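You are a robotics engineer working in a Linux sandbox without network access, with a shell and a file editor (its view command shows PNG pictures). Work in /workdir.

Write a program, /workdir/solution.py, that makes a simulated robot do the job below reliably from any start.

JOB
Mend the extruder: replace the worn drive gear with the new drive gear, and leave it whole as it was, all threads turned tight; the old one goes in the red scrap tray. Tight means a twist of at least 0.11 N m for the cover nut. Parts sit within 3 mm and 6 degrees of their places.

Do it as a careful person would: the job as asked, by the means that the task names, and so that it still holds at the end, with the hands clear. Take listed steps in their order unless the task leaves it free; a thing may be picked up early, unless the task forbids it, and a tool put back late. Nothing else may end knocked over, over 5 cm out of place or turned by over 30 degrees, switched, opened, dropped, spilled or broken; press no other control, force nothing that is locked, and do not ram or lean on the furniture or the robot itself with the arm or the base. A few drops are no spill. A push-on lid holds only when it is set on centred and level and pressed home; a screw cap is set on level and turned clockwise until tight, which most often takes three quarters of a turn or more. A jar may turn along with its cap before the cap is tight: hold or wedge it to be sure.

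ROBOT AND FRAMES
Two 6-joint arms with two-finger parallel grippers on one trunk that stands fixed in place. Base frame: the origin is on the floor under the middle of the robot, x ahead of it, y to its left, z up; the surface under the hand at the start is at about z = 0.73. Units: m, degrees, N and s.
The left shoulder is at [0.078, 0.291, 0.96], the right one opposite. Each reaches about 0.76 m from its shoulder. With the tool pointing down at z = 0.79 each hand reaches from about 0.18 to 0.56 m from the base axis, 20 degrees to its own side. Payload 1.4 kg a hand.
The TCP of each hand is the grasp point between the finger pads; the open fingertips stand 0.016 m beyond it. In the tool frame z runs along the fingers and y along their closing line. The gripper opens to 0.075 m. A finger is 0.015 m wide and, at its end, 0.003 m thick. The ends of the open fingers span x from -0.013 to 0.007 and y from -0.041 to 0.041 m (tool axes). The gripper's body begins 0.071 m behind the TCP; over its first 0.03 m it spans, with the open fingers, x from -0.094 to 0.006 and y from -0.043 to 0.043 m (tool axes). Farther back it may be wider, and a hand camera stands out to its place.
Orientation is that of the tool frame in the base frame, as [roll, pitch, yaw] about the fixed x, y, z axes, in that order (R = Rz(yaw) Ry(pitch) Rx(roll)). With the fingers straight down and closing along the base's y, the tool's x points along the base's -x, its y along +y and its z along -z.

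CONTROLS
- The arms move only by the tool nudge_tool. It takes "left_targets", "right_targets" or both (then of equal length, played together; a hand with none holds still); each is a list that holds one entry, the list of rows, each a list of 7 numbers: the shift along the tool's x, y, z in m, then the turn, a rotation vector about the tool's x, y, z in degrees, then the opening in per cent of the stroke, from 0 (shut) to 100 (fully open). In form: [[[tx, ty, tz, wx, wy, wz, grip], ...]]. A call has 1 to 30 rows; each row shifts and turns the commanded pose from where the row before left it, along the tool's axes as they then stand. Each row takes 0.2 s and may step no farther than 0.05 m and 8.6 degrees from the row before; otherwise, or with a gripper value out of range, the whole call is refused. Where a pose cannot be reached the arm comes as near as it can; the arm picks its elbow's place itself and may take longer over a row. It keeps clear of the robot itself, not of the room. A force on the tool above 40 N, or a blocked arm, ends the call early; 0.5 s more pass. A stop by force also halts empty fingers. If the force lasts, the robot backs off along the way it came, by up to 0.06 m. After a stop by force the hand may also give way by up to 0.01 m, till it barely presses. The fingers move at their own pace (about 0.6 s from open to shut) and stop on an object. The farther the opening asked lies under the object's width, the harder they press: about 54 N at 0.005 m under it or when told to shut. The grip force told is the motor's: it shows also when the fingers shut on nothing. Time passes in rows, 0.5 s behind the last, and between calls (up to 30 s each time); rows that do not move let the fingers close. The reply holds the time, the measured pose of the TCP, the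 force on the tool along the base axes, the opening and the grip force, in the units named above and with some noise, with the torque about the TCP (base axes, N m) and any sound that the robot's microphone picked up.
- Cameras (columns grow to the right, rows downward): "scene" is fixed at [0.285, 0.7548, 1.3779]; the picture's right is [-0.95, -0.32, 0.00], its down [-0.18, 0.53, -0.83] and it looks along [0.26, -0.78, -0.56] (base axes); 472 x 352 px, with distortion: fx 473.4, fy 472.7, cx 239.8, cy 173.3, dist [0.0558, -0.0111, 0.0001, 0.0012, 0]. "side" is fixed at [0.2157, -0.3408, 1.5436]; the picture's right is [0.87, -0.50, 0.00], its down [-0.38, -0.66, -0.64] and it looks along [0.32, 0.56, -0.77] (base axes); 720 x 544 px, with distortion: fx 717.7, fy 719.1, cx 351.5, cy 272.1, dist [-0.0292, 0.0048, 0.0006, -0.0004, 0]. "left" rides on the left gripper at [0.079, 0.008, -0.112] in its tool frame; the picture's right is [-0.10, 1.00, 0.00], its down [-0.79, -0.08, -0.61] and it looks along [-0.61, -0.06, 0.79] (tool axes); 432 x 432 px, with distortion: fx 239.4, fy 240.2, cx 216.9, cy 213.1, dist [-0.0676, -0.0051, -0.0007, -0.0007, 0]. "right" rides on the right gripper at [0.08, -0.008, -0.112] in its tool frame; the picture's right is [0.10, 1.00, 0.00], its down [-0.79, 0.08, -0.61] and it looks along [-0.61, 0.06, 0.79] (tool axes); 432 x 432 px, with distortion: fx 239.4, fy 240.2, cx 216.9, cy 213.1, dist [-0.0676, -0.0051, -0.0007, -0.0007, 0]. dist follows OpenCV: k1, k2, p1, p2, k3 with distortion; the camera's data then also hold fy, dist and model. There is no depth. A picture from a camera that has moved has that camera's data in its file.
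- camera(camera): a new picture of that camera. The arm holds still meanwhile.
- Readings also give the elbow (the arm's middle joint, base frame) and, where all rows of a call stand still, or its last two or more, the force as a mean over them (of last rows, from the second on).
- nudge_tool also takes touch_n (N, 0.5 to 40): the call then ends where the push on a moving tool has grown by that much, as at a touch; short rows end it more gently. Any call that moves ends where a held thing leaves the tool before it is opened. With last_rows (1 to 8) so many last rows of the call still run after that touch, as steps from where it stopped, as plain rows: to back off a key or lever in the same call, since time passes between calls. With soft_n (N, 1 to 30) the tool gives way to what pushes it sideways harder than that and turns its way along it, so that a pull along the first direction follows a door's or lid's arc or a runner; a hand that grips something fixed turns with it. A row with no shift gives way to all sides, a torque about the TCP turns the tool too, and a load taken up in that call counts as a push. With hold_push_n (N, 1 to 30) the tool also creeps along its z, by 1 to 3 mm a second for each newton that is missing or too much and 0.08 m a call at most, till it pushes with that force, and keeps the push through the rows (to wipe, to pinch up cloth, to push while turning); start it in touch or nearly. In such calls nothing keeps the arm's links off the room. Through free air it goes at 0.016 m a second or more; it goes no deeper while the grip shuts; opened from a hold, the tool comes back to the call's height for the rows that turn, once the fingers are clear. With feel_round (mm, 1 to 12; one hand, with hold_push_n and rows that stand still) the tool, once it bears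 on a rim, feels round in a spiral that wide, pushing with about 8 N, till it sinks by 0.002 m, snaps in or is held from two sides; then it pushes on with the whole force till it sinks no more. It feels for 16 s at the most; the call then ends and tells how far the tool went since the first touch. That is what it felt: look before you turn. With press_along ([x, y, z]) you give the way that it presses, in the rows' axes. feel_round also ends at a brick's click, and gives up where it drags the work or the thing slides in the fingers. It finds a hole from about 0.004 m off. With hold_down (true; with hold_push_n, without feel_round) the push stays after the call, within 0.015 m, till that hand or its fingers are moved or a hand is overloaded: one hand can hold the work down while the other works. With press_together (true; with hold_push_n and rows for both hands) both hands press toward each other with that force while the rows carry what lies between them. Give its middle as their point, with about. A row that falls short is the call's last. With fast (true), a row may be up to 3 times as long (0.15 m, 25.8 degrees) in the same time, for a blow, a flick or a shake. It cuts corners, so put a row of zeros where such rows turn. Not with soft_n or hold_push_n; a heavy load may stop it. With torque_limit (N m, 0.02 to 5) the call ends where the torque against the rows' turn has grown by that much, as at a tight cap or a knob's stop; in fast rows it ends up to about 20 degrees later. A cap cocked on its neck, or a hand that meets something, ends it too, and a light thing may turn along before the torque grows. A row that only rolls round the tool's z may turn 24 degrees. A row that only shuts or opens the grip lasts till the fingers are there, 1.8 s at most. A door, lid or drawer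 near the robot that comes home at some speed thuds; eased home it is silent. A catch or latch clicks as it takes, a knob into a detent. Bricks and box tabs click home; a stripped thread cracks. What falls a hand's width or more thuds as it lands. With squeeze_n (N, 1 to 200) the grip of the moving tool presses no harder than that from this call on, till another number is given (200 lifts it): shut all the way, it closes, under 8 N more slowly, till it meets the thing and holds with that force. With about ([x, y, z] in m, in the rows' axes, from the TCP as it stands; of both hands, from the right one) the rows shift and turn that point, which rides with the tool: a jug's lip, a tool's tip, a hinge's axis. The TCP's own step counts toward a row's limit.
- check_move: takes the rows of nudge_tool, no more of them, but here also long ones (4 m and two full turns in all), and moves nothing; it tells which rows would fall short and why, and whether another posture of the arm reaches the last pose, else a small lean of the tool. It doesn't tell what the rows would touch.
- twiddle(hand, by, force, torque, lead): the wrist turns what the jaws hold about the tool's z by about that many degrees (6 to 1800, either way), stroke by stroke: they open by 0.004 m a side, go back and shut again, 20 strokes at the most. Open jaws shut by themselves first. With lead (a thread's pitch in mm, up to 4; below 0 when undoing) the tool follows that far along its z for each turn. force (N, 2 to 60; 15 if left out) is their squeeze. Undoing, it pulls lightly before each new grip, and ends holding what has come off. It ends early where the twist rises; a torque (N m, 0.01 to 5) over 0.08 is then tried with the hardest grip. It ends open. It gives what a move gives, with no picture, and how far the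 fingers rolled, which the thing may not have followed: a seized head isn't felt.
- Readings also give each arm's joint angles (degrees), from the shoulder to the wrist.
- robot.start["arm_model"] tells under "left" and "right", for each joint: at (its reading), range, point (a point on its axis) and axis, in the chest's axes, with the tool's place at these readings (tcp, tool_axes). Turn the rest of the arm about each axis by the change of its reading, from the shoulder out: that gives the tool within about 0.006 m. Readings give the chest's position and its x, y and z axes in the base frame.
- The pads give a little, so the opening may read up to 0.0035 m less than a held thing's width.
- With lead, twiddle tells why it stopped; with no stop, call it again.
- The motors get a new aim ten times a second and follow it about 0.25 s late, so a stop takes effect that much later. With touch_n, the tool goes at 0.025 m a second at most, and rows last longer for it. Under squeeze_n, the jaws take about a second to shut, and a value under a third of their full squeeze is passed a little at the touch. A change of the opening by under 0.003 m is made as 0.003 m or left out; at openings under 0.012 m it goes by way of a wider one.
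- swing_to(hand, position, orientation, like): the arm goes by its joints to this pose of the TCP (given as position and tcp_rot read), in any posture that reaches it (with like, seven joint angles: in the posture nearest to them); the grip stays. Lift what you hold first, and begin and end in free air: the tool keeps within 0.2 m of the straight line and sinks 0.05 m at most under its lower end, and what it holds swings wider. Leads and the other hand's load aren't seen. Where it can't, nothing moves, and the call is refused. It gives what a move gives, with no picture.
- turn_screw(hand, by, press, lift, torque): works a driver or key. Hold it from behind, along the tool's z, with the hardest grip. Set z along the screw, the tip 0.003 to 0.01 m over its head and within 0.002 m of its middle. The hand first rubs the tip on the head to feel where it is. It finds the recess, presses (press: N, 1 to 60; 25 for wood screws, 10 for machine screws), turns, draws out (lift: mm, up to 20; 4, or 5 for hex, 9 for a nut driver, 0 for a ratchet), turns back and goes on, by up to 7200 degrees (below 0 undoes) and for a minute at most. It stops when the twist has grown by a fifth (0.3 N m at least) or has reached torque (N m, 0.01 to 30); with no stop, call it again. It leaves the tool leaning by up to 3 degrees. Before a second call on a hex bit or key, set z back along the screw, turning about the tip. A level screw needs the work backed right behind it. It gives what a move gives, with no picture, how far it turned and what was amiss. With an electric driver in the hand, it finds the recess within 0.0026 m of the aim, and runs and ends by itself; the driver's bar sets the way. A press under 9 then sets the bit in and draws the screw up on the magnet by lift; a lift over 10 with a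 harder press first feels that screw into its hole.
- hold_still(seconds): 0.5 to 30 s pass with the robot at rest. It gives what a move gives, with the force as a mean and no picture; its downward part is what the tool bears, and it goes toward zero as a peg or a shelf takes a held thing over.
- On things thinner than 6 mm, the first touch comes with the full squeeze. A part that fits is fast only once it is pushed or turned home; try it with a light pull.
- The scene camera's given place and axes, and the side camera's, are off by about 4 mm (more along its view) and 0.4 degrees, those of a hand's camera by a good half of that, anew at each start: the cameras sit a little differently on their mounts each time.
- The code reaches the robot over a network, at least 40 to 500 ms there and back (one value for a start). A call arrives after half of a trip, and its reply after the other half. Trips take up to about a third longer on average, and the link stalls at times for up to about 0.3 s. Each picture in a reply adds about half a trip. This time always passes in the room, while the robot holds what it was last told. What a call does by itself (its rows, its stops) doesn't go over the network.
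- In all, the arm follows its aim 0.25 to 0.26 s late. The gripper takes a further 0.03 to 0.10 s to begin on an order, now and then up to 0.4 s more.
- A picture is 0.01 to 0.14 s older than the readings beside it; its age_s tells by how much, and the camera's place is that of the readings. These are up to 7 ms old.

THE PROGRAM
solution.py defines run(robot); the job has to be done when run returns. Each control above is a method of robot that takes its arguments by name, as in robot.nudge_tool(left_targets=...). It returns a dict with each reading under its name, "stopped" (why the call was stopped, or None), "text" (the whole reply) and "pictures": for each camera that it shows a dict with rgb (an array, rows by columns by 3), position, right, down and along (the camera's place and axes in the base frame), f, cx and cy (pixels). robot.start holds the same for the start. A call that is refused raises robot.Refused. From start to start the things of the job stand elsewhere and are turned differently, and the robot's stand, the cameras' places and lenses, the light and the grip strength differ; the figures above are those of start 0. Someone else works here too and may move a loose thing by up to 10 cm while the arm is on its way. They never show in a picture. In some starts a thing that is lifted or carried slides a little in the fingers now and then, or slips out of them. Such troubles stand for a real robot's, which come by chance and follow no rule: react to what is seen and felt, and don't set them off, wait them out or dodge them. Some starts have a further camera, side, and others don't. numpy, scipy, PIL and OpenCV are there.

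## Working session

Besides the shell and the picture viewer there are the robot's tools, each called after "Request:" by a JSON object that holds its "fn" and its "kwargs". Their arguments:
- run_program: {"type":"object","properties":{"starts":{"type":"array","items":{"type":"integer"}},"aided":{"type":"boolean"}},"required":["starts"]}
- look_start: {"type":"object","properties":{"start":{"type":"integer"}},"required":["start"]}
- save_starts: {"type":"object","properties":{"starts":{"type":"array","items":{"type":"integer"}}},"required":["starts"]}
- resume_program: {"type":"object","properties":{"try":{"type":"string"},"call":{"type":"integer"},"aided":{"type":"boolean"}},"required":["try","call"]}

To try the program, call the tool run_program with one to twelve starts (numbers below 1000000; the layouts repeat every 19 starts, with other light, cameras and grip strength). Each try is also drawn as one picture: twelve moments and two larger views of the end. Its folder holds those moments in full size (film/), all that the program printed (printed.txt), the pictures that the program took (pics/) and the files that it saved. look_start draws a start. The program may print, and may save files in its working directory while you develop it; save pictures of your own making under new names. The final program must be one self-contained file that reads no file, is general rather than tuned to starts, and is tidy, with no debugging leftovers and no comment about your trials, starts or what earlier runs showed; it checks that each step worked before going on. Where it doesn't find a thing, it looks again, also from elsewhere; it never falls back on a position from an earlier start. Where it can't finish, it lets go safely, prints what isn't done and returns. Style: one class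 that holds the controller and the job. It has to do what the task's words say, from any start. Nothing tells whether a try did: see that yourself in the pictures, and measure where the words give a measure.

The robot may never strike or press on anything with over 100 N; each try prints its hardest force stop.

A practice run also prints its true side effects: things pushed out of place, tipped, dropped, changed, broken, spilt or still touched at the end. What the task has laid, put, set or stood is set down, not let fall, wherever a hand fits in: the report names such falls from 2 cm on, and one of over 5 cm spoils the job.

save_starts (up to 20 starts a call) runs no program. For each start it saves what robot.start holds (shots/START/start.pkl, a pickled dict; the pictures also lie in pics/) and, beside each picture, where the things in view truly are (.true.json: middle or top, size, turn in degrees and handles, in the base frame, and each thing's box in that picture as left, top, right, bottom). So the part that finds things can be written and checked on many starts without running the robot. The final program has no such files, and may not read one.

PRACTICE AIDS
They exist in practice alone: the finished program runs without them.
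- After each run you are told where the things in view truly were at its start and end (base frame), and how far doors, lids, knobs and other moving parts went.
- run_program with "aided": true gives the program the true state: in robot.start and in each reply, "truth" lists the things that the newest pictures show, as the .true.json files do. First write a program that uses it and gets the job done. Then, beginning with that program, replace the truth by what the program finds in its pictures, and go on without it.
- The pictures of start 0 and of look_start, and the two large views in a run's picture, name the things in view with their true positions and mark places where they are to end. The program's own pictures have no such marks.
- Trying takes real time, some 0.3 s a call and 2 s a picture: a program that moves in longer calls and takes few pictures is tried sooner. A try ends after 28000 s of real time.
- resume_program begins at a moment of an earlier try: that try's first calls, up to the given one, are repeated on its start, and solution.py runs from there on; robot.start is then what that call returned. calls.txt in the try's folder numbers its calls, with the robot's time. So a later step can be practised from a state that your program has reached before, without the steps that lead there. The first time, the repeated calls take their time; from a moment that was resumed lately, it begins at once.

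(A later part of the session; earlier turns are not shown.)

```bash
                jacobian = np.array([misses(state + d) - miss for d in np.eye(6) * 1e-5]).T * 1e5
                robust = weight / (1 + (miss / scale) ** 2) ** 2 / scale ** 2
                state = state - np.linalg.solve(jacobian.T @ (jacobian * robust[:, None]) + np.diag(stiffness),
                                                jacobian.T @ (robust * miss) + stiffness * state)
            pose = bump(expected, state)
        return pose, ((np.abs(misses(state)) < 0.8) & (weight > 0)).sum() / max(inside.sum(), 20)

    def fit_part(self, picture, pose, part, things, freedom, expected=None):
        """Like fit; a ribbed part is tried with its ribs turned in several ways."""
        expected = pose if expected is None else expected
        best = self.fit(picture, pose, part.shapes, things, freedom, expected, (3, 2, 2, 2), 1.0)
        if part.shapes[0][0] == 'ribbed':
            for phase in (7.5, 15, -7.5):
                other = self.fit(picture, pose @ spin(phase), part.shapes, things, freedom, expected, (3, 2, 2, 2), 1.0)
                best = max(best, other, key=lambda result: result[1])
        return best

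    def find_mount(self, picture):
        """Where the camera truly sits on the hand, from the outline of the fingers."""
        width = self.last['left_width'] * 1e3
        lines = [(np.array(corners) + [0, width / 2, 0]) * [1, k, 1] for k in (-1, 1) for corners in FINGER_EDGES]
        shapes = [('edge', a, b) for corners in lines for a, b in zip(corners, corners[1:])]
        starts = [self.slide_to_match(picture, up(z) @ inv(self.given_mount), shapes, [], 12) for z in (-4, 0, 4)]
        fits = [self.fit(picture, pose, shapes, [], (10, 10, 10, 0.12, 0.12, 0.12), None, (5, 3, 2, 2), 2) for pose in starts]
        return inv(max(fits, key=lambda result: result[1])[0])

    def snap(self, picture=None):
        """A picture of the hand camera, with its true pose (eye) and what of the hand and its load is in the way."""
        picture = picture or self.robot.camera(camera='left')['pictures']['left']
        picture['joints'] = self.ik(self.camera_pose(picture) @ inv(self.given_mount))
        picture['eye'] = self.fk(picture['joints'] + self.offsets) @ self.mount
        hulls = [ConvexHull(corners).equations for corners in self.finger_corners(self.last['left_width'] * 1e3)]
        picture['hand'] = [(inv(self.mount), [('hull', h[:, :3], h[:, 3]) for h in hulls] + [PALM])]
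        picture['load'] = []
        if self.holding:
            self.follow_load(picture, self.holding)
            picture['load'] = [(inv(self.mount) @ self.holding.held, self.holding.shapes[:1])]
        return picture

    def follow_load(self, picture, part):
        """Refines where the part sits in the fingers. Along the view one picture tells little, so that is averaged."""
        old = inv(self.mount) @ part.held
        freedom = (3, 1, 3, 2, 3, 1 if part is self.cover else 20)
        new, quality = self.fit_part(picture, old, part, picture['hand'], freedom)
        if quality < 0.55:
            moved = self.slide_to_match(picture, old, part.shapes, picture['hand'], 16)
            new, quality = max((new, quality), self.fit_part(picture, moved, part, picture['hand'], (6, 1.5, 6, 3, 10, freedom[5]), old),
                               key=lambda result: result[1])
        part.quality = quality
        if quality < 0.4:
            return
        middle = part.shapes[0][1]
        ray = carry(old, middle) / np.linalg.norm(carry(old, middle))
        step = carry(new, middle) - carry(old, middle)
        if np.linalg.norm(step - ray * (ray @ step)) > 0.8:
            part.trust = 0
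        part.trust += 1
        part.held = self.mount @ frame(place=-ray * (ray @ step) * (1 - 1 / part.trust)) @ new

    # ------------------------------------------------------------------ finding things

    @staticmethod
    def colour_mask(picture, colour):
        hue, saturation, value = cv2.split(cv2.cvtColor(cv2.GaussianBlur(picture['rgb'].astype(np.float32) / 255, (0, 0), 0.6), cv2.COLOR_RGB2HSV))
        low, high, least = COLOURS[colour]
        return ((hue - low) % 360 < high - low) & (saturation > least) & (value > 0.12)

    def blobs(self, picture, colour, height):
        """Patches of a colour, laid on a level plane: their middle, their area as seen face on, and their pixels."""
        count, labels, stats, middles = cv2.connectedComponentsWithStats(self.colour_mask(picture, colour).astype(np.uint8))
        for k in range(1, count):
            if stats[k, 4] >= 4:
                middle = self.on_plane(picture, middles[k], height)[0]
                depth = carry(inv(picture['eye']), middle)
                area = stats[k, 4] * (depth[2] / picture['f']) ** 2 * depth[2] / np.linalg.norm(depth)
                yield middle, area, np.argwhere(labels == k)[:, ::-1]

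    def in_reach(self, point):
        return np.hypot(*(point[:2] - self.arm.points[0, :2])) < 720 and 150 < point[0] < 680

    def spot_extruder(self, picture):
        """Guesses of the extruder's pose, best first: a blue wheel in the middle of an orange bar."""
        height = TABLE_IN_BASE - TABLE_Z
        orange = self.colour_mask(picture, 'orange').astype(np.float32)
        grid = np.array([(x, y, 8) for x in range(-40, 41, 4) for y in range(-60, 61, 4)], float)
        bar = (np.abs(grid[:, :2]) < (22, 45)).all(1)
        guesses = []
        for middle, area, _ in self.blobs(picture, 'blue', height + 19):
            if 350 < area < 1500 and self.in_reach(middle):
                poses = [shift(*middle[:2], height) @ spin(yaw) for yaw in range(-90, 90, 3)]
                pixels = self.project(picture, np.array([carry(inv(picture['eye']) @ pose, grid) for pose in poses])).astype(np.float32)
                seen = cv2.remap(orange, pixels[..., 0], pixels[..., 1], cv2.INTER_LINEAR)
                scores = seen[:, bar].mean(1) - 2 * seen[:, ~bar].mean(1)
                guesses.append((scores.max(), poses[scores.argmax()]))
        return [pose for score, pose in sorted(guesses, key=lambda guess: -guess[0]) if score > 0.1]

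    def seated(self, pose):
        """The parts that sit on the extruder, as things in the way of the view."""
        return [(pose @ part.seat, [drum(0, 0, 0, 14 + THREAD_LENGTH / 2, 11.5)] if part in self.nuts else part.shapes[:1])
                for part in self.parts if part.place == 'seat']

    def measure_extruder(self, picture, reach, freedom):
        """The extruder's pose in the camera's frame and the fit's quality. The cover has play, so the body counts."""
        expected = inv(picture['eye']) @ self.extruder
        things = picture['hand'] + picture['load']
        body = BODY + self.path_shapes
        if self.cover.place != 'seat':
            shapes = body + [drum(0, 0, -17, -1, 7.4) for part in (self.gear, self.worn) if part.place == 'seat']
            pose = self.slide_to_match(picture, expected, shapes, things, reach)
            return self.fit(picture, pose, shapes, things, freedom, expected)
        pose = self.slide_to_match(picture, expected, COVER + BODY[:1], things + self.seated(expected)[2:], reach)
        pose, quality = self.fit(picture, pose, COVER + BODY[:1], things + self.seated(pose)[2:], freedom, expected)
        if self.path_shapes:
            pose = self.fit(picture, pose, body, things + self.seated(pose), (0.5, 0.5, 0.03, 0.03, 0.03, 0.5), None, (2.5, 2, 2), 1)[0]
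        return pose, quality

    def look(self):
        """Takes a picture, and sets the joint offsets by where it shows the extruder."""
        for reach, freedom in ((12, (2, 2, 2, 0.7, 0.7, 1)), (30, (10, 10, 10, 2, 2, 4))):
            picture = self.snap()
            pose, quality = self.measure_extruder(picture, reach, freedom)
            if quality > 0.4:
                picture['eye'] = self.extruder @ inv(pose)
                self.offsets = self.ik(picture['eye'] @ inv(self.mount)) - picture['joints']
                return picture
        raise RuntimeError('the extruder is not where it was')

    def align(self, target, tolerance=0.7, tries=4):
        """Looks and corrects till the tool is at target(). Returns the last picture."""
        for attempt in range(tries):
            picture = self.look()
            error = gap(self.tool(), target())
            if attempt == tries - 1 or np.hypot(*error[:2]) < tolerance and abs(error[2]) < 2.5 * tolerance:
                return picture
            self.settle(target())

    def floor_at(self, point):
        """The height of the board, or of the table beside it."""
        on_board = (np.abs(carry(inv(self.extruder), point) - BOARD[1]) < BOARD[2])[:2].all()
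        return self.extruder[2, 3] + (BOARD_Z if on_board else TABLE_Z)

    def spot_tray(self, picture):
        """Updates the tray's outline on the board. False where it isn't seen."""
        floor = self.extruder[2, 3] + BOARD_Z
        patches = [(area, pixels) for middle, area, pixels in self.blobs(picture, 'red', floor + 11) if area > 300 and self.in_reach(middle)]
        if sum(area for area, _ in patches) < 3000:
            return False
        hull = cv2.convexHull(np.vstack([pixels for _, pixels in patches]).astype(np.float32))
        rim, foot = (self.on_plane(picture, hull, floor + z)[:, :2].astype(np.float32) for z in (22, 0))
        area, outline = cv2.intersectConvexConvex(cv2.convexHull(rim), cv2.convexHull(foot))
        if not 4500 < area < 11000:
            return False
        middle, size, yaw = cv2.minAreaRect(outline)
        self.tray = SimpleNamespace(pose=shift(*middle, floor) @ spin(yaw), shape=box((0, 0, 11), (*size, 22)))
        return True

    def spot_part(self, picture, part):
        """Places where patches of the part's colour lie about, nearest to where it was first."""
        size = np.prod(2 * part.shapes[0][2][1:])
        places = []
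        for middle, area, _ in self.blobs(picture, part.colour, self.extruder[2, 3] + BOARD_Z + 5):
            point = carry(inv(picture['eye']), middle)[None]
            beside = not self.hidden([(inv(picture['eye']) @ self.extruder, [BULK])], point, 4)[0]
            if 0.2 * size < area < (9 if part is self.cover else 3.5) * size and self.in_reach(middle) and beside:
                places.append((area, shift(*middle[:2], self.floor_at(middle))))
        return [pose for _, pose in sorted(places, key=lambda place: abs(np.log(place[0] / size)))]

    def measure_loose(self, picture, part, reach, lift):
        """Updates the pose of a part that stands free; lift is how well its height is known. False where it isn't there."""
        expected = inv(picture['eye']) @ part.pose
        pose = self.slide_to_match(picture, expected, part.shapes, picture['hand'], reach)
        middle = self.project(picture, carry(pose, part.shapes[0][1]))
        place = self.on_plane(picture, middle, carry(part.pose, part.shapes[0][1])[2])[0]
        expected = inv(picture['eye']) @ frame(part.pose[:3, :3], (*place[:2], part.pose[2, 3]))
        pose, part.quality = self.fit_part(picture, expected, part, picture['hand'], (10, 10, lift, 0.3, 0.3, 20))
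        if part.quality > 0.55:
            part.pose = level(picture['eye'] @ pose)
        return part.quality > 0.55

    # ------------------------------------------------------------------ planning

    def clearance(self, pose, width, but=None):
        """How near the hand and its line of sight come to the things on the table, 15 mm at most."""
        pairs = [(a, b) for corners in self.finger_corners(width) for a, b in zip(corners[:4], corners[4:])] + [(self.mount[:3, 3], np.zeros(3))]
        fingers = np.vstack([np.linspace(a, b, 7) for a, b in pairs])
        cube = np.array([(x, y, z) for x in np.linspace(-1, 1, 5) for y in np.linspace(-1, 1, 5) for z in (-1, 0, 0.76)])
        housings = carry(pose, np.vstack([middle + cube * half for _, middle, half in (PALM, CAMERA)]))
        points = np.vstack([carry(pose, fingers), housings])
        things = [(self.extruder, BULK)] + [(p.pose, p.shapes[0]) for p in self.parts if p.place == 'loose' and p.pose is not None and p is not but]
        things += [(self.tray.pose, self.tray.shape)] if self.tray and but is not self.tray else []
        least = min(15, housings[:, 2].min() - self.extruder[2, 3] - BOARD_Z)
        for place, (_, middle, half) in things:
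            least = min(least, (np.abs(carry(inv(place), points) - middle) - half).max(1).min())
        return least

    def plan_grasp(self, point, width, but=None, yaws=None, leans=(20, 26, 32, 38)):
        """The tool's pose at a grasp point on the table: in reach, clear of the rest, and leaning as little as may be."""
        natural = self.heading(point[:2] - self.arm.points[0, :2])
        yaws = natural + np.arange(-90, 91, 15) if yaws is None else yaws
        options = []
        for lean in leans:
            for yaw in yaws:
                pose = shift(*point) @ hand(yaw, lean)
                room = self.clearance(pose, width, but)
                if room > 1:
                    options.append((abs(lean - leans[0]) + abs((yaw - natural + 180) % 360 - 180) / 15 - 1.5 * room, pose))
        for _, pose in sorted(options, key=lambda option: option[0]):
            if self.reaches(pose, 16) and self.reaches(up(60) @ pose, 10):
                return pose
        return None

    def stroke_range(self, nut):
        """The widest span of the hand's yaw that the arm reaches at a nut."""
        point = up(nut.hold) @ frame(place=(self.extruder @ nut.seat)[:3, 3])
        low = high = 5 * round(self.heading(point[:2, 3] - self.arm.points[0, :2]) / 5)
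        while high - low < 165:
            wider = low - 5 * self.reaches(point @ hand(low - 5), 26), high + 5 * self.reaches(point @ hand(high + 5), 26)
            if wider == (low, high):
                break
            low, high = wider
        if high - low < 60:
            raise RuntimeError(f'the {nut.name} is out of reach')
        return low, high

    def seat_yaw(self, part):
        """The hand's yaw for work at a part's seat, in the extruder's frame."""
        for yaw in part.yaws:
            if all(self.reaches(self.extruder @ part.seat @ up(part.hold + z) @ hand(yaw), 14) for z in (0, 50)):
                return yaw
        raise RuntimeError(f'the seat of the {part.name} is out of reach')

    def choose_spots(self, picture):
        """Picks a clear, even spot for each part that comes off. The steel nuts show best on a coloured ground."""
        image = cv2.medianBlur(picture['rgb'], 7).astype(np.float32)
        disc = np.array([(x, y, 0) for x in np.arange(-1, 1.01, 0.125) for y in np.arange(-1, 1.01, 0.125) if x * x + y * y <= 1])
        things = picture['hand'] + [(inv(picture['eye']) @ self.extruder, [BULK])]
        taken = [(self.extruder[:3, 3], 62)] + [(self.tray.pose[:3, 3], 64)] * bool(self.tray)
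        taken += [(place[:3, 3], 30) for place in self.spot_part(picture, self.gear)]
        for part, radius in ((self.cover, 56), (self.nuts[0], 30), (self.nuts[1], 30), (self.wheel, 34)):
            options = []
            for x in range(-220, 41, 15):
                for y in range(-120, 261, 15):
                    point = self.extruder[:3, 3] + (x, y, 0)
                    point[2] = self.floor_at(point)
                    room = min(np.hypot(*(point - other)[:2]) - size - radius for other, size in taken)
                    if room < 0 or any(self.floor_at(point + edge) != point[2] for edge in np.array([(1, 0, 0), (-1, 0, 0), (0, 1, 0), (0, -1, 0)]) * (radius + 10)):
                        continue
                    points = carry(inv(picture['eye']), point + disc * radius)
                    pixels = self.project(picture, points).astype(np.float32)
                    seen = (pixels > 2).all(1) & (pixels < np.array(image.shape[1::-1]) - 3).all(1) & ~self.hidden(things, points, 3)
                    if seen.mean() > 0.9:
                        colours = cv2.remap(image, pixels[None, :, 0], pixels[None, :, 1], cv2.INTER_LINEAR)[0][seen]
                        usual = np.median(colours, 0)
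                        uneven = np.abs(colours - usual).max() / usual.max()
                        grey = max(0, 0.3 - np.ptp(usual) / usual.max()) * (part in self.nuts)
                        options.append((np.hypot(x, y) + 600 * max(0, uneven - 0.25) + 500 * grey - min(room, 15), point))
            for _, point in sorted(options, key=lambda option: option[0]):
                if self.plan_grasp(point + (0, 0, part.hold), part.width + 16, leans=(20,)) is not None:
                    part.spot = point
                    taken.append((point, radius))
                    break
            else:
                raise RuntimeError(f'no free place for the {part.name}')

    # ------------------------------------------------------------------ handling

    def close_on(self, part, pose):
        """Shuts the fingers on a part that stands at pose. False, and open again, where they don't meet it."""
        opening = self.opening
        self.send([part.width - 7])
        if not self.grips(part):
            self.send([opening])
            return False
        part.held = inv(self.tool()) @ pose
        part.held[1, 3] = 0
        part.place, part.trust, self.holding = 'hand', 0, part
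        return True

    def let_go(self, place, opening=14):
        """Opens the fingers where they are, and rises clear."""
        part, self.holding, pose = self.holding, None, self.tool()
        part.place, part.pose, part.offsets = place, level(pose @ part.held), self.offsets.copy()
        self.send([self.order(pose), part.width + opening] + [self.order(up(z) @ pose) for z in (4, 9, 15, 22, 30)])

    def set_down(self, pose):
        """Lowers the held part from over the tool's pose till the ground bears it."""
        for depth in (3, 7, 11, 15):
            self.glide(up(-depth) @ pose, 2.5)
            if self.tool()[2, 3] - pose[2, 3] + depth > 2.5:
                return
        raise RuntimeError(f'no ground under the {self.holding.name}')

    def upright(self, part, pose, yaw):
        """The tool's pose that puts the held part at pose; a round part is turned to give the hand that yaw."""
        tool = inv(part.held)
        extra = yaw - yaw_of(tool)
        return pose @ spin(180 * round(extra / 180) if part is self.cover else extra) @ tool

    def park(self, part):
        grasp = self.plan_grasp(part.spot + (0, 0, part.hold), part.width + 16, leans=(20,))
        if grasp is None:
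            raise RuntimeError(f'no free place for the {part.name}')
        pose = self.upright(part, shift(*part.spot) @ spin(yaw_of(grasp)), 0)
        self.offsets = self.usual_offsets.copy()
        self.travel(up(12) @ pose)
        self.snap()
        self.set_down(pose)
        self.let_go('loose')

    def fetch(self, part):
        """Picks a loose part up."""
        known = part.offsets is not None
        self.offsets = (part.offsets if known else self.usual_offsets).copy()
        lift = 0.1 if known else 3
        yaws = yaw_of(part.pose) + np.array([0, 180]) if part is self.cover else None
        grasp = self.plan_grasp(carry(part.pose, (0, 0, part.hold)), part.width + 18, part, yaws)
        if grasp is None:
            raise RuntimeError(f'the {part.name} is out of reach')
        approach = inv(frame(place=part.pose[:3, 3])) @ grasp
        self.travel(up(28) @ grasp, part.width + 18)
        for attempt in range(5):
            if not self.measure_loose(self.snap(), part, 24 if attempt == 0 else 8, lift):
                raise RuntimeError(f'the {part.name} is not where it was')
            grasp = frame(place=part.pose[:3, 3]) @ approach
            error = gap(self.tool(), grasp)
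            if np.hypot(*error[:2]) < 1.5 and abs(error[2]) < 1.5:
                break
            self.settle(grasp)
        if not self.close_on(part, part.pose):
            raise RuntimeError(f'the fingers missed the {part.name}')
        self.holding = None
        if self.measure_loose(self.snap(), part, 5, lift):
            part.held, part.trust = inv(self.tool()) @ part.pose, 3 if known else 1
        self.holding = part

    def grasp_at_seat(self, part, yaw):
        """Brings the open fingers round a part that sits on the extruder."""
        grasp = self.extruder @ part.seat @ up(part.hold) @ hand(yaw)
        self.travel(up(24) @ grasp, part.width + 13)
        self.look()
        self.settle(grasp)
        self.align(lambda: grasp, 1.0)

    def rise_of(self, part):
        """Where the held part is, from its seat."""
        return (inv(self.extruder @ part.seat) @ self.tool() @ part.held)[:3, 3]

    def pull(self, part, height):
        """Draws the held part up lightly. Where it holds fast, and the extruder comes along, it goes back: False."""
        offsets, start, before = self.offsets.copy(), self.tool(), self.rise_of(part)[2]
        self.glide(up(height) @ start)
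        self.look()
        if self.rise_of(part)[2] - before > 0.45 * height:
            return True
        self.offsets = offsets
        self.glide(start)
        return False

    def strokes(self, nut, start, end, heights, **options):
        """Turns a nut from one yaw to the other, once for each of its heights. Ends with the fingers shut on it."""
        axis = frame(place=(self.extruder @ nut.seat)[:3, 3])
        count = int(np.ceil(abs(end - start) / 22))
        self.holding, nut.place = None, 'seat'
        for height in heights:
            arc = [self.order(axis @ up(nut.hold + height) @ hand(yaw)) for yaw in np.linspace(start, end, count + 1)]
            back = [] if abs(yaw_of(self.tool()) - start) < 10 else [nut.width + 10] + self.line(self.aim['left'], arc[-1], 99)[:0] + arc[-2::-1]
            done = self.send(back + [nut.width - 5.5] + arc[1:], **options)
            if not self.grips(nut):
                raise RuntimeError(f'the fingers lost the {nut.name}')
            if not done:
                return False
        return True

    def unscrew(self, nut):
        low, high = self.stroke_range(nut)
        self.grasp_at_seat(nut, low - yaw_of(self.extruder))
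        self.send([nut.width - 9])
        turned = np.arange(0, THREAD_TURN + 200, high - low)
        heights = np.minimum(turned / THREAD_TURN, 1) * THREAD_LENGTH
        for _ in range(4):
            self.strokes(nut, low, high, heights)
            self.look()
            if self.close_on(nut, self.extruder @ nut.seat @ up(THREAD_LENGTH)) and self.pull(nut, 9):
                return
            heights = [THREAD_LENGTH] * 4
        raise RuntimeError(f'the {nut.name} does not come off')

    def lift_off(self, part):
        """Takes a part off its pin and holds it clear of the extruder."""
        if part in self.nuts:
            self.unscrew(part)
        else:
            self.grasp_at_seat(part, self.seat_yaw(part))
            if not self.close_on(part, self.extruder @ part.seat):
                raise RuntimeError(f'the fingers missed the {part.name}')
            part.place, self.holding = 'seat', None
            self.look()
            part.held, part.trust = inv(self.tool()) @ self.extruder @ part.seat, 3
            part.place, self.holding = 'hand', part
            if part is self.wheel and not any(self.pull(part, height) for height in (16, 20, 20)):
                raise RuntimeError('the feed wheel does not come off')
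        clear = part.entry - part.seat[2, 3] + 7 - self.rise_of(part)[2]
        if clear > 2:
            self.glide(up(clear) @ self.tool(), 2.5)

    def insert(self, part, yaw):
        """Sets the held part on its pin. Returns the tool's pose for a given rise of the part over its seat."""
        entry = part.entry - part.seat[2, 3]
        sunk = THREAD_LENGTH if part in self.nuts else entry - 7

        def at(rise):
            return self.upright(part, self.extruder @ part.seat @ up(rise), yaw)

        self.travel(at(entry + 22))
        self.look()
        for attempt in range(6):
            self.settle(at(entry + 5))
            self.align(lambda: at(entry + 5), 0.5)
            self.glide(at(sunk), 1.2, 1.5 if part in self.nuts else 0)
            for search in (False, True):
                if search:
                    angles = np.arange(22) * 0.9
                    radii = np.minimum(angles * 0.5, 1) * (2 + 0.4 * attempt) * np.minimum(1, (angles[-1] - angles) / 8)
                    self.send([self.order(shift(r * np.cos(a), r * np.sin(a), 0) @ at(entry - 1), 2, 0.5 * (-1) ** k)
                               for k, (a, r) in enumerate(zip(angles, radii))] + self.shaken(at(entry - 1), 2, 4, 0.5))
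                picture = self.look()
                place = self.rise_of(part)
                if (np.hypot(*place[:2]) < 1.7 and place[2] < sunk + 1.3) if part in self.nuts else place[2] < entry - 2.5:
                    return at
            ray = carry(self.extruder @ part.seat, place) - picture['eye'][:3, 3]
            correction = ray / ray[2] * np.clip(entry - place[2], -2.5, 2.5) * 0.7
            part.held = inv(self.tool()) @ frame(place=correction) @ self.tool() @ part.held
            part.trust = 6
            self.glide(at(entry + 5))
        raise RuntimeError(f'the {part.name} does not go on its pin')

    def tighten(self, nut, low):
        """Turns on in small steps with the hardest grip. True once the twist reads tight twice running."""
        axis = frame(place=(self.extruder @ nut.seat)[:3, 3])
        self.send([0])
        pose, readings = self.tool(), []
        for yaw in np.arange(6, yaw_of(pose) - low, 6):
            self.send([self.order(axis @ spin(-yaw) @ inv(axis) @ pose)] * 3)
            readings.append(self.last['left_moment'][2])
            if len(readings) > 1 and min(readings[-2:]) > TIGHT - 0.04 and readings[-1] > TIGHT:
                return True
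        return False

    def screw_on(self, nut):
        low, high = self.stroke_range(nut)
        axis = frame(place=(self.extruder @ nut.seat)[:3, 3])
        for _ in range(4):
            self.insert(nut, high - yaw_of(self.extruder))
            start = self.tool()
            self.send([self.order(axis @ spin(-yaw) @ inv(axis) @ start, 2) for yaw in np.linspace(0, high - low, 22)])
            self.look()
            if not self.pull(nut, 6):
                break
        else:
            raise RuntimeError(f'the {nut.name} does not take the thread')
        turned = high - low
        while turned < 1.6 * THREAD_TURN:
            height = max(0, 1 - turned / THREAD_TURN) * THREAD_LENGTH
            free = self.strokes(nut, high, low, [height], **({'torque_limit': 0.2} if turned > 0.7 * THREAD_TURN else {}))
            turned += high - yaw_of(self.tool())
            if not free and self.tighten(nut, low):
                nut.held, self.holding = inv(self.tool()) @ self.extruder @ nut.seat, nut
                return self.let_go('seat', 10)
        raise RuntimeError(f'the {nut.name} does not get tight')

    # ------------------------------------------------------------------ the job

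    def survey(self, _):
        """Finds the extruder, learns the arm's offsets from several views of it, and looks over the table."""
        self.park_right_arm()
        guesses = self.spot_extruder(self.snap(self.robot.start['pictures']['left']))
        if not guesses:
            raise RuntimeError('no extruder in sight')
        self.extruder = guess = guesses[0]
        natural = self.heading(guess[:2, 3] - self.arm.points[0, :2])
        views = []

        def misses(x):
            extruder = frame(place=x[6:9]) @ guess @ spin(np.degrees(x[9]))
            errors = [gap(self.fk(joints + x[:6]), extruder @ tool) / [1, 1, 1, 0.01, 0.01, 0.01] for joints, tool in views]
            return np.r_[np.ravel(errors), x / np.r_[[0.04] * 6, 20, 20, 4, 0.1]]

        for height, yaw, lean in ((95, 0, 20), (60, -55, 20), (60, 55, 20), (60, 0, 34)):
            self.travel(frame(place=self.extruder[:3, 3]) @ up(height) @ hand(natural + yaw, lean), 75)
            picture = self.snap()
            if not views:
                self.extruder = guess = (self.spot_extruder(picture) or [guess])[0]
            pose, quality = self.measure_extruder(picture, 24, (15, 15, 15, 3, 3, 5))
            if quality > 0.5:
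                views.append((picture['joints'], inv(pose) @ inv(self.mount)))
                x = least_squares(misses, np.zeros(10), x_scale=[0.01] * 6 + [1, 1, 1, 0.01]).x
                self.offsets, self.extruder = x[:6], frame(place=x[6:9]) @ guess @ spin(np.degrees(x[9]))
        if len(views) < 2:
            raise RuntimeError('the extruder is not seen well')
        self.usual_offsets = self.offsets.copy()
        self.travel(frame(place=self.extruder[:3, 3]) @ shift(-190, 20, 170) @ hand(0, -5))
        picture = self.snap()
        self.spot_tray(picture)
        self.gear.pose = (self.spot_part(picture, self.gear) or [None])[0]
        self.choose_spots(picture)

    def take_off(self, part):
        self.lift_off(part)
        self.park(part)

    def scrap(self, part):
        self.offsets = self.usual_offsets.copy()
        self.travel(self.extruder @ up(50) @ hand(self.seat_yaw(part) / 2), 75)
        picture, fits = self.snap(), []
        for half_turn in (np.eye(4), spin(180)):
            self.path_shapes = [(kind, carry(half_turn, middle), half) for kind, middle, half in FILAMENT_PATH]
            fits.append((self.measure_extruder(picture, 14, (3, 3, 3, 1, 1, 2))[1], self.path_shapes))
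        self.path_shapes = max(fits, key=lambda fit: fit[0])[1]
        self.lift_off(part)
        self.offsets = self.usual_offsets.copy()
        for height in (55, 25):
            pose = self.plan_drop(part)
            self.travel(up(height) @ pose)
            self.spot_tray(self.snap())
        pose = self.plan_drop(part)
        self.settle(up(10) @ pose)
        self.set_down(pose)
        self.let_go('tray', 8)

    def plan_drop(self, part):
        """The tool's pose for setting the held part down in the tray, on the tray's near side."""
        slack = np.maximum(self.tray.shape[2][:2] - 33, 0)
        near = np.clip(carry(inv(self.tray.pose), self.arm.points[0])[:2], -slack, slack)
        pose = self.plan_grasp(carry(self.tray.pose, (*near, 4 + part.hold)), part.width + 8, self.tray, leans=(20, 25, 30, 35, 40, 45))
        if pose is None:
            raise RuntimeError('the tray is out of reach')
        return pose

    def put_on(self, part):
        self.fetch(part)
        self.offsets = self.usual_offsets.copy()
        if part in self.nuts:
            return self.screw_on(part)
        at = self.insert(part, self.seat_yaw(part))
        if part is self.wheel:
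            pose = self.tool()
            self.send([self.order(pose, push) for push in np.r_[np.linspace(2, 28, 14), 28, 28]])
            pose = self.tool()
            self.send([self.order(pose, push) for push in np.linspace(28, 0, 6)])
        else:
            self.glide(at(0), 2, 1.5)
        self.look()
        if self.rise_of(part)[2] > 2:
            raise RuntimeError(f'the {part.name} is not home')
        self.let_go('seat', 10)

    def run(self):
        try:
            while self.steps:
                name, part = self.steps[0]
                getattr(self, name)(part)
                self.steps.pop(0)
            self.travel(self.extruder @ shift(-60, 0, 110) @ hand(0), 75)
            print('The extruder is mended.')
        except (RuntimeError, LookupError, self.robot.Refused) as trouble:
            print(f'Stopped: {trouble}. Not done:', '; '.join(f"{name} {part.name if part else ''}" for name, part in self.steps))


def run(robot):
    ExtruderRepair(robot).run()
EOF
python3 - <<'EOF'
import pickle,numpy as np,time,json,glob
import mender as M
np.set_printoptions(precision=2,suppress=True,linewidth=200)
class R: pass
for k in range(19):
    r=R();r.start=pickle.load(open(f'shots/{k}/start.pkl','rb'));t=time.time();j=M.ExtruderRepair(r)
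    th={}
    for f in glob.glob(f'shots/{k}/pics/*.true.json'):
        for x in json.load(open(f))['things']: th[x['name']]=x
    p=j.snap(r.start['pictures']['left']);g=j.spot_extruder(p)
    out=[k,np.degrees(p['joints']).round(0) if k<2 else '',j.mount[:3,3],[(x[:3,3]-np.array(th['extruder cover']['centre'])*1e3)[:2].round(0).tolist()+[round(M.yaw_of(x))] for x in g]]
    if g:
        j.extruder=g[0];ok=j.spot_tray(p)
        out+=['tray',ok and ((j.tray.pose[:2,3]-np.array(th['scrap tray']['centre'][:2])*1e3).round(0),j.tray.shape[2][:2].round(0)),'gear',[(x[:2,3]-np.array(th['new drive gear']['centre'][:2])*1e3).round(0).tolist() for x in j.spot_part(p,j.gear)]]
    print(*out,'%.1fs'%(time.time()-t))
print(r.start['left_joint angles'],np.degrees(p['joints']))
EOF
```

```text
0 [27.  8. 96. 75. 90. 27.] [  77.82    9.83 -113.78] [[-10.0, 4.0, -39]] tray False gear [[-8.0, 3.0]] 0.2s
1 [13.  9. 96. 76. 89. 13.] [  80.51    9.28 -110.96] [] 0.2s
2  [  80.21    9.17 -114.42] [[10.0, -20.0, -45]] tray False gear [[1.0, -21.0]] 0.2s
3  [  83.64    5.61 -116.69] [] 0.1s
4  [  81.11    8.67 -116.15] [] 0.1s
5  [  80.47    8.91 -113.02] [[8.0, -10.0, -45]] tray False gear [[11.0, -21.0]] 0.2s
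6  [  77.96    7.48 -109.46] [[-14.0, 25.0, 18]] tray False gear [[-6.0, 21.0]] 0.1s
7  [  79.26    9.09 -117.84] [[-4.0, -16.0, 45]] tray False gear [[-6.0, -20.0]] 0.2s
8  [  83.94    8.62 -113.5 ] [[-21.0, 13.0, -45]] tray False gear [[-17.0, 13.0]] 0.2s
9  [  79.2     8.8  -112.95] [] 0.1s
10  [  77.95   10.97 -113.44] [[-6.0, -1.0, 45]] tray False gear [[-2.0, -9.0]] 0.2s
11  [  78.35    7.92 -109.82] [[-15.0, -1.0, 45]] tray (array([-15.,  -4.]), array([35., 47.])) gear [[-14.0, -6.0]] 0.2s
12  [  77.18    6.42 -111.63] [] 0.2s
13  [  83.64   10.26 -116.17] [] 0.2s
14  [  82.99    9.77 -113.6 ] [] 0.1s
15  [  80.91    9.54 -117.23] [] 0.1s
16  [  83.7     7.42 -117.61] [[-8.0, 15.0, -39]] tray False gear [] 0.1s
17  [  79.75    7.31 -111.3 ] [[5.0, -3.0, -42]] tray False gear [[11.0, -14.0]] 0.2s
18  [  79.59    7.1  -112.92] [] 0.2s
[27.5, 9.5, 0.0, 89.3, 81.1, 90.3, 27.3] [27.43  9.47 89.31 81.04 90.32 27.34]
```

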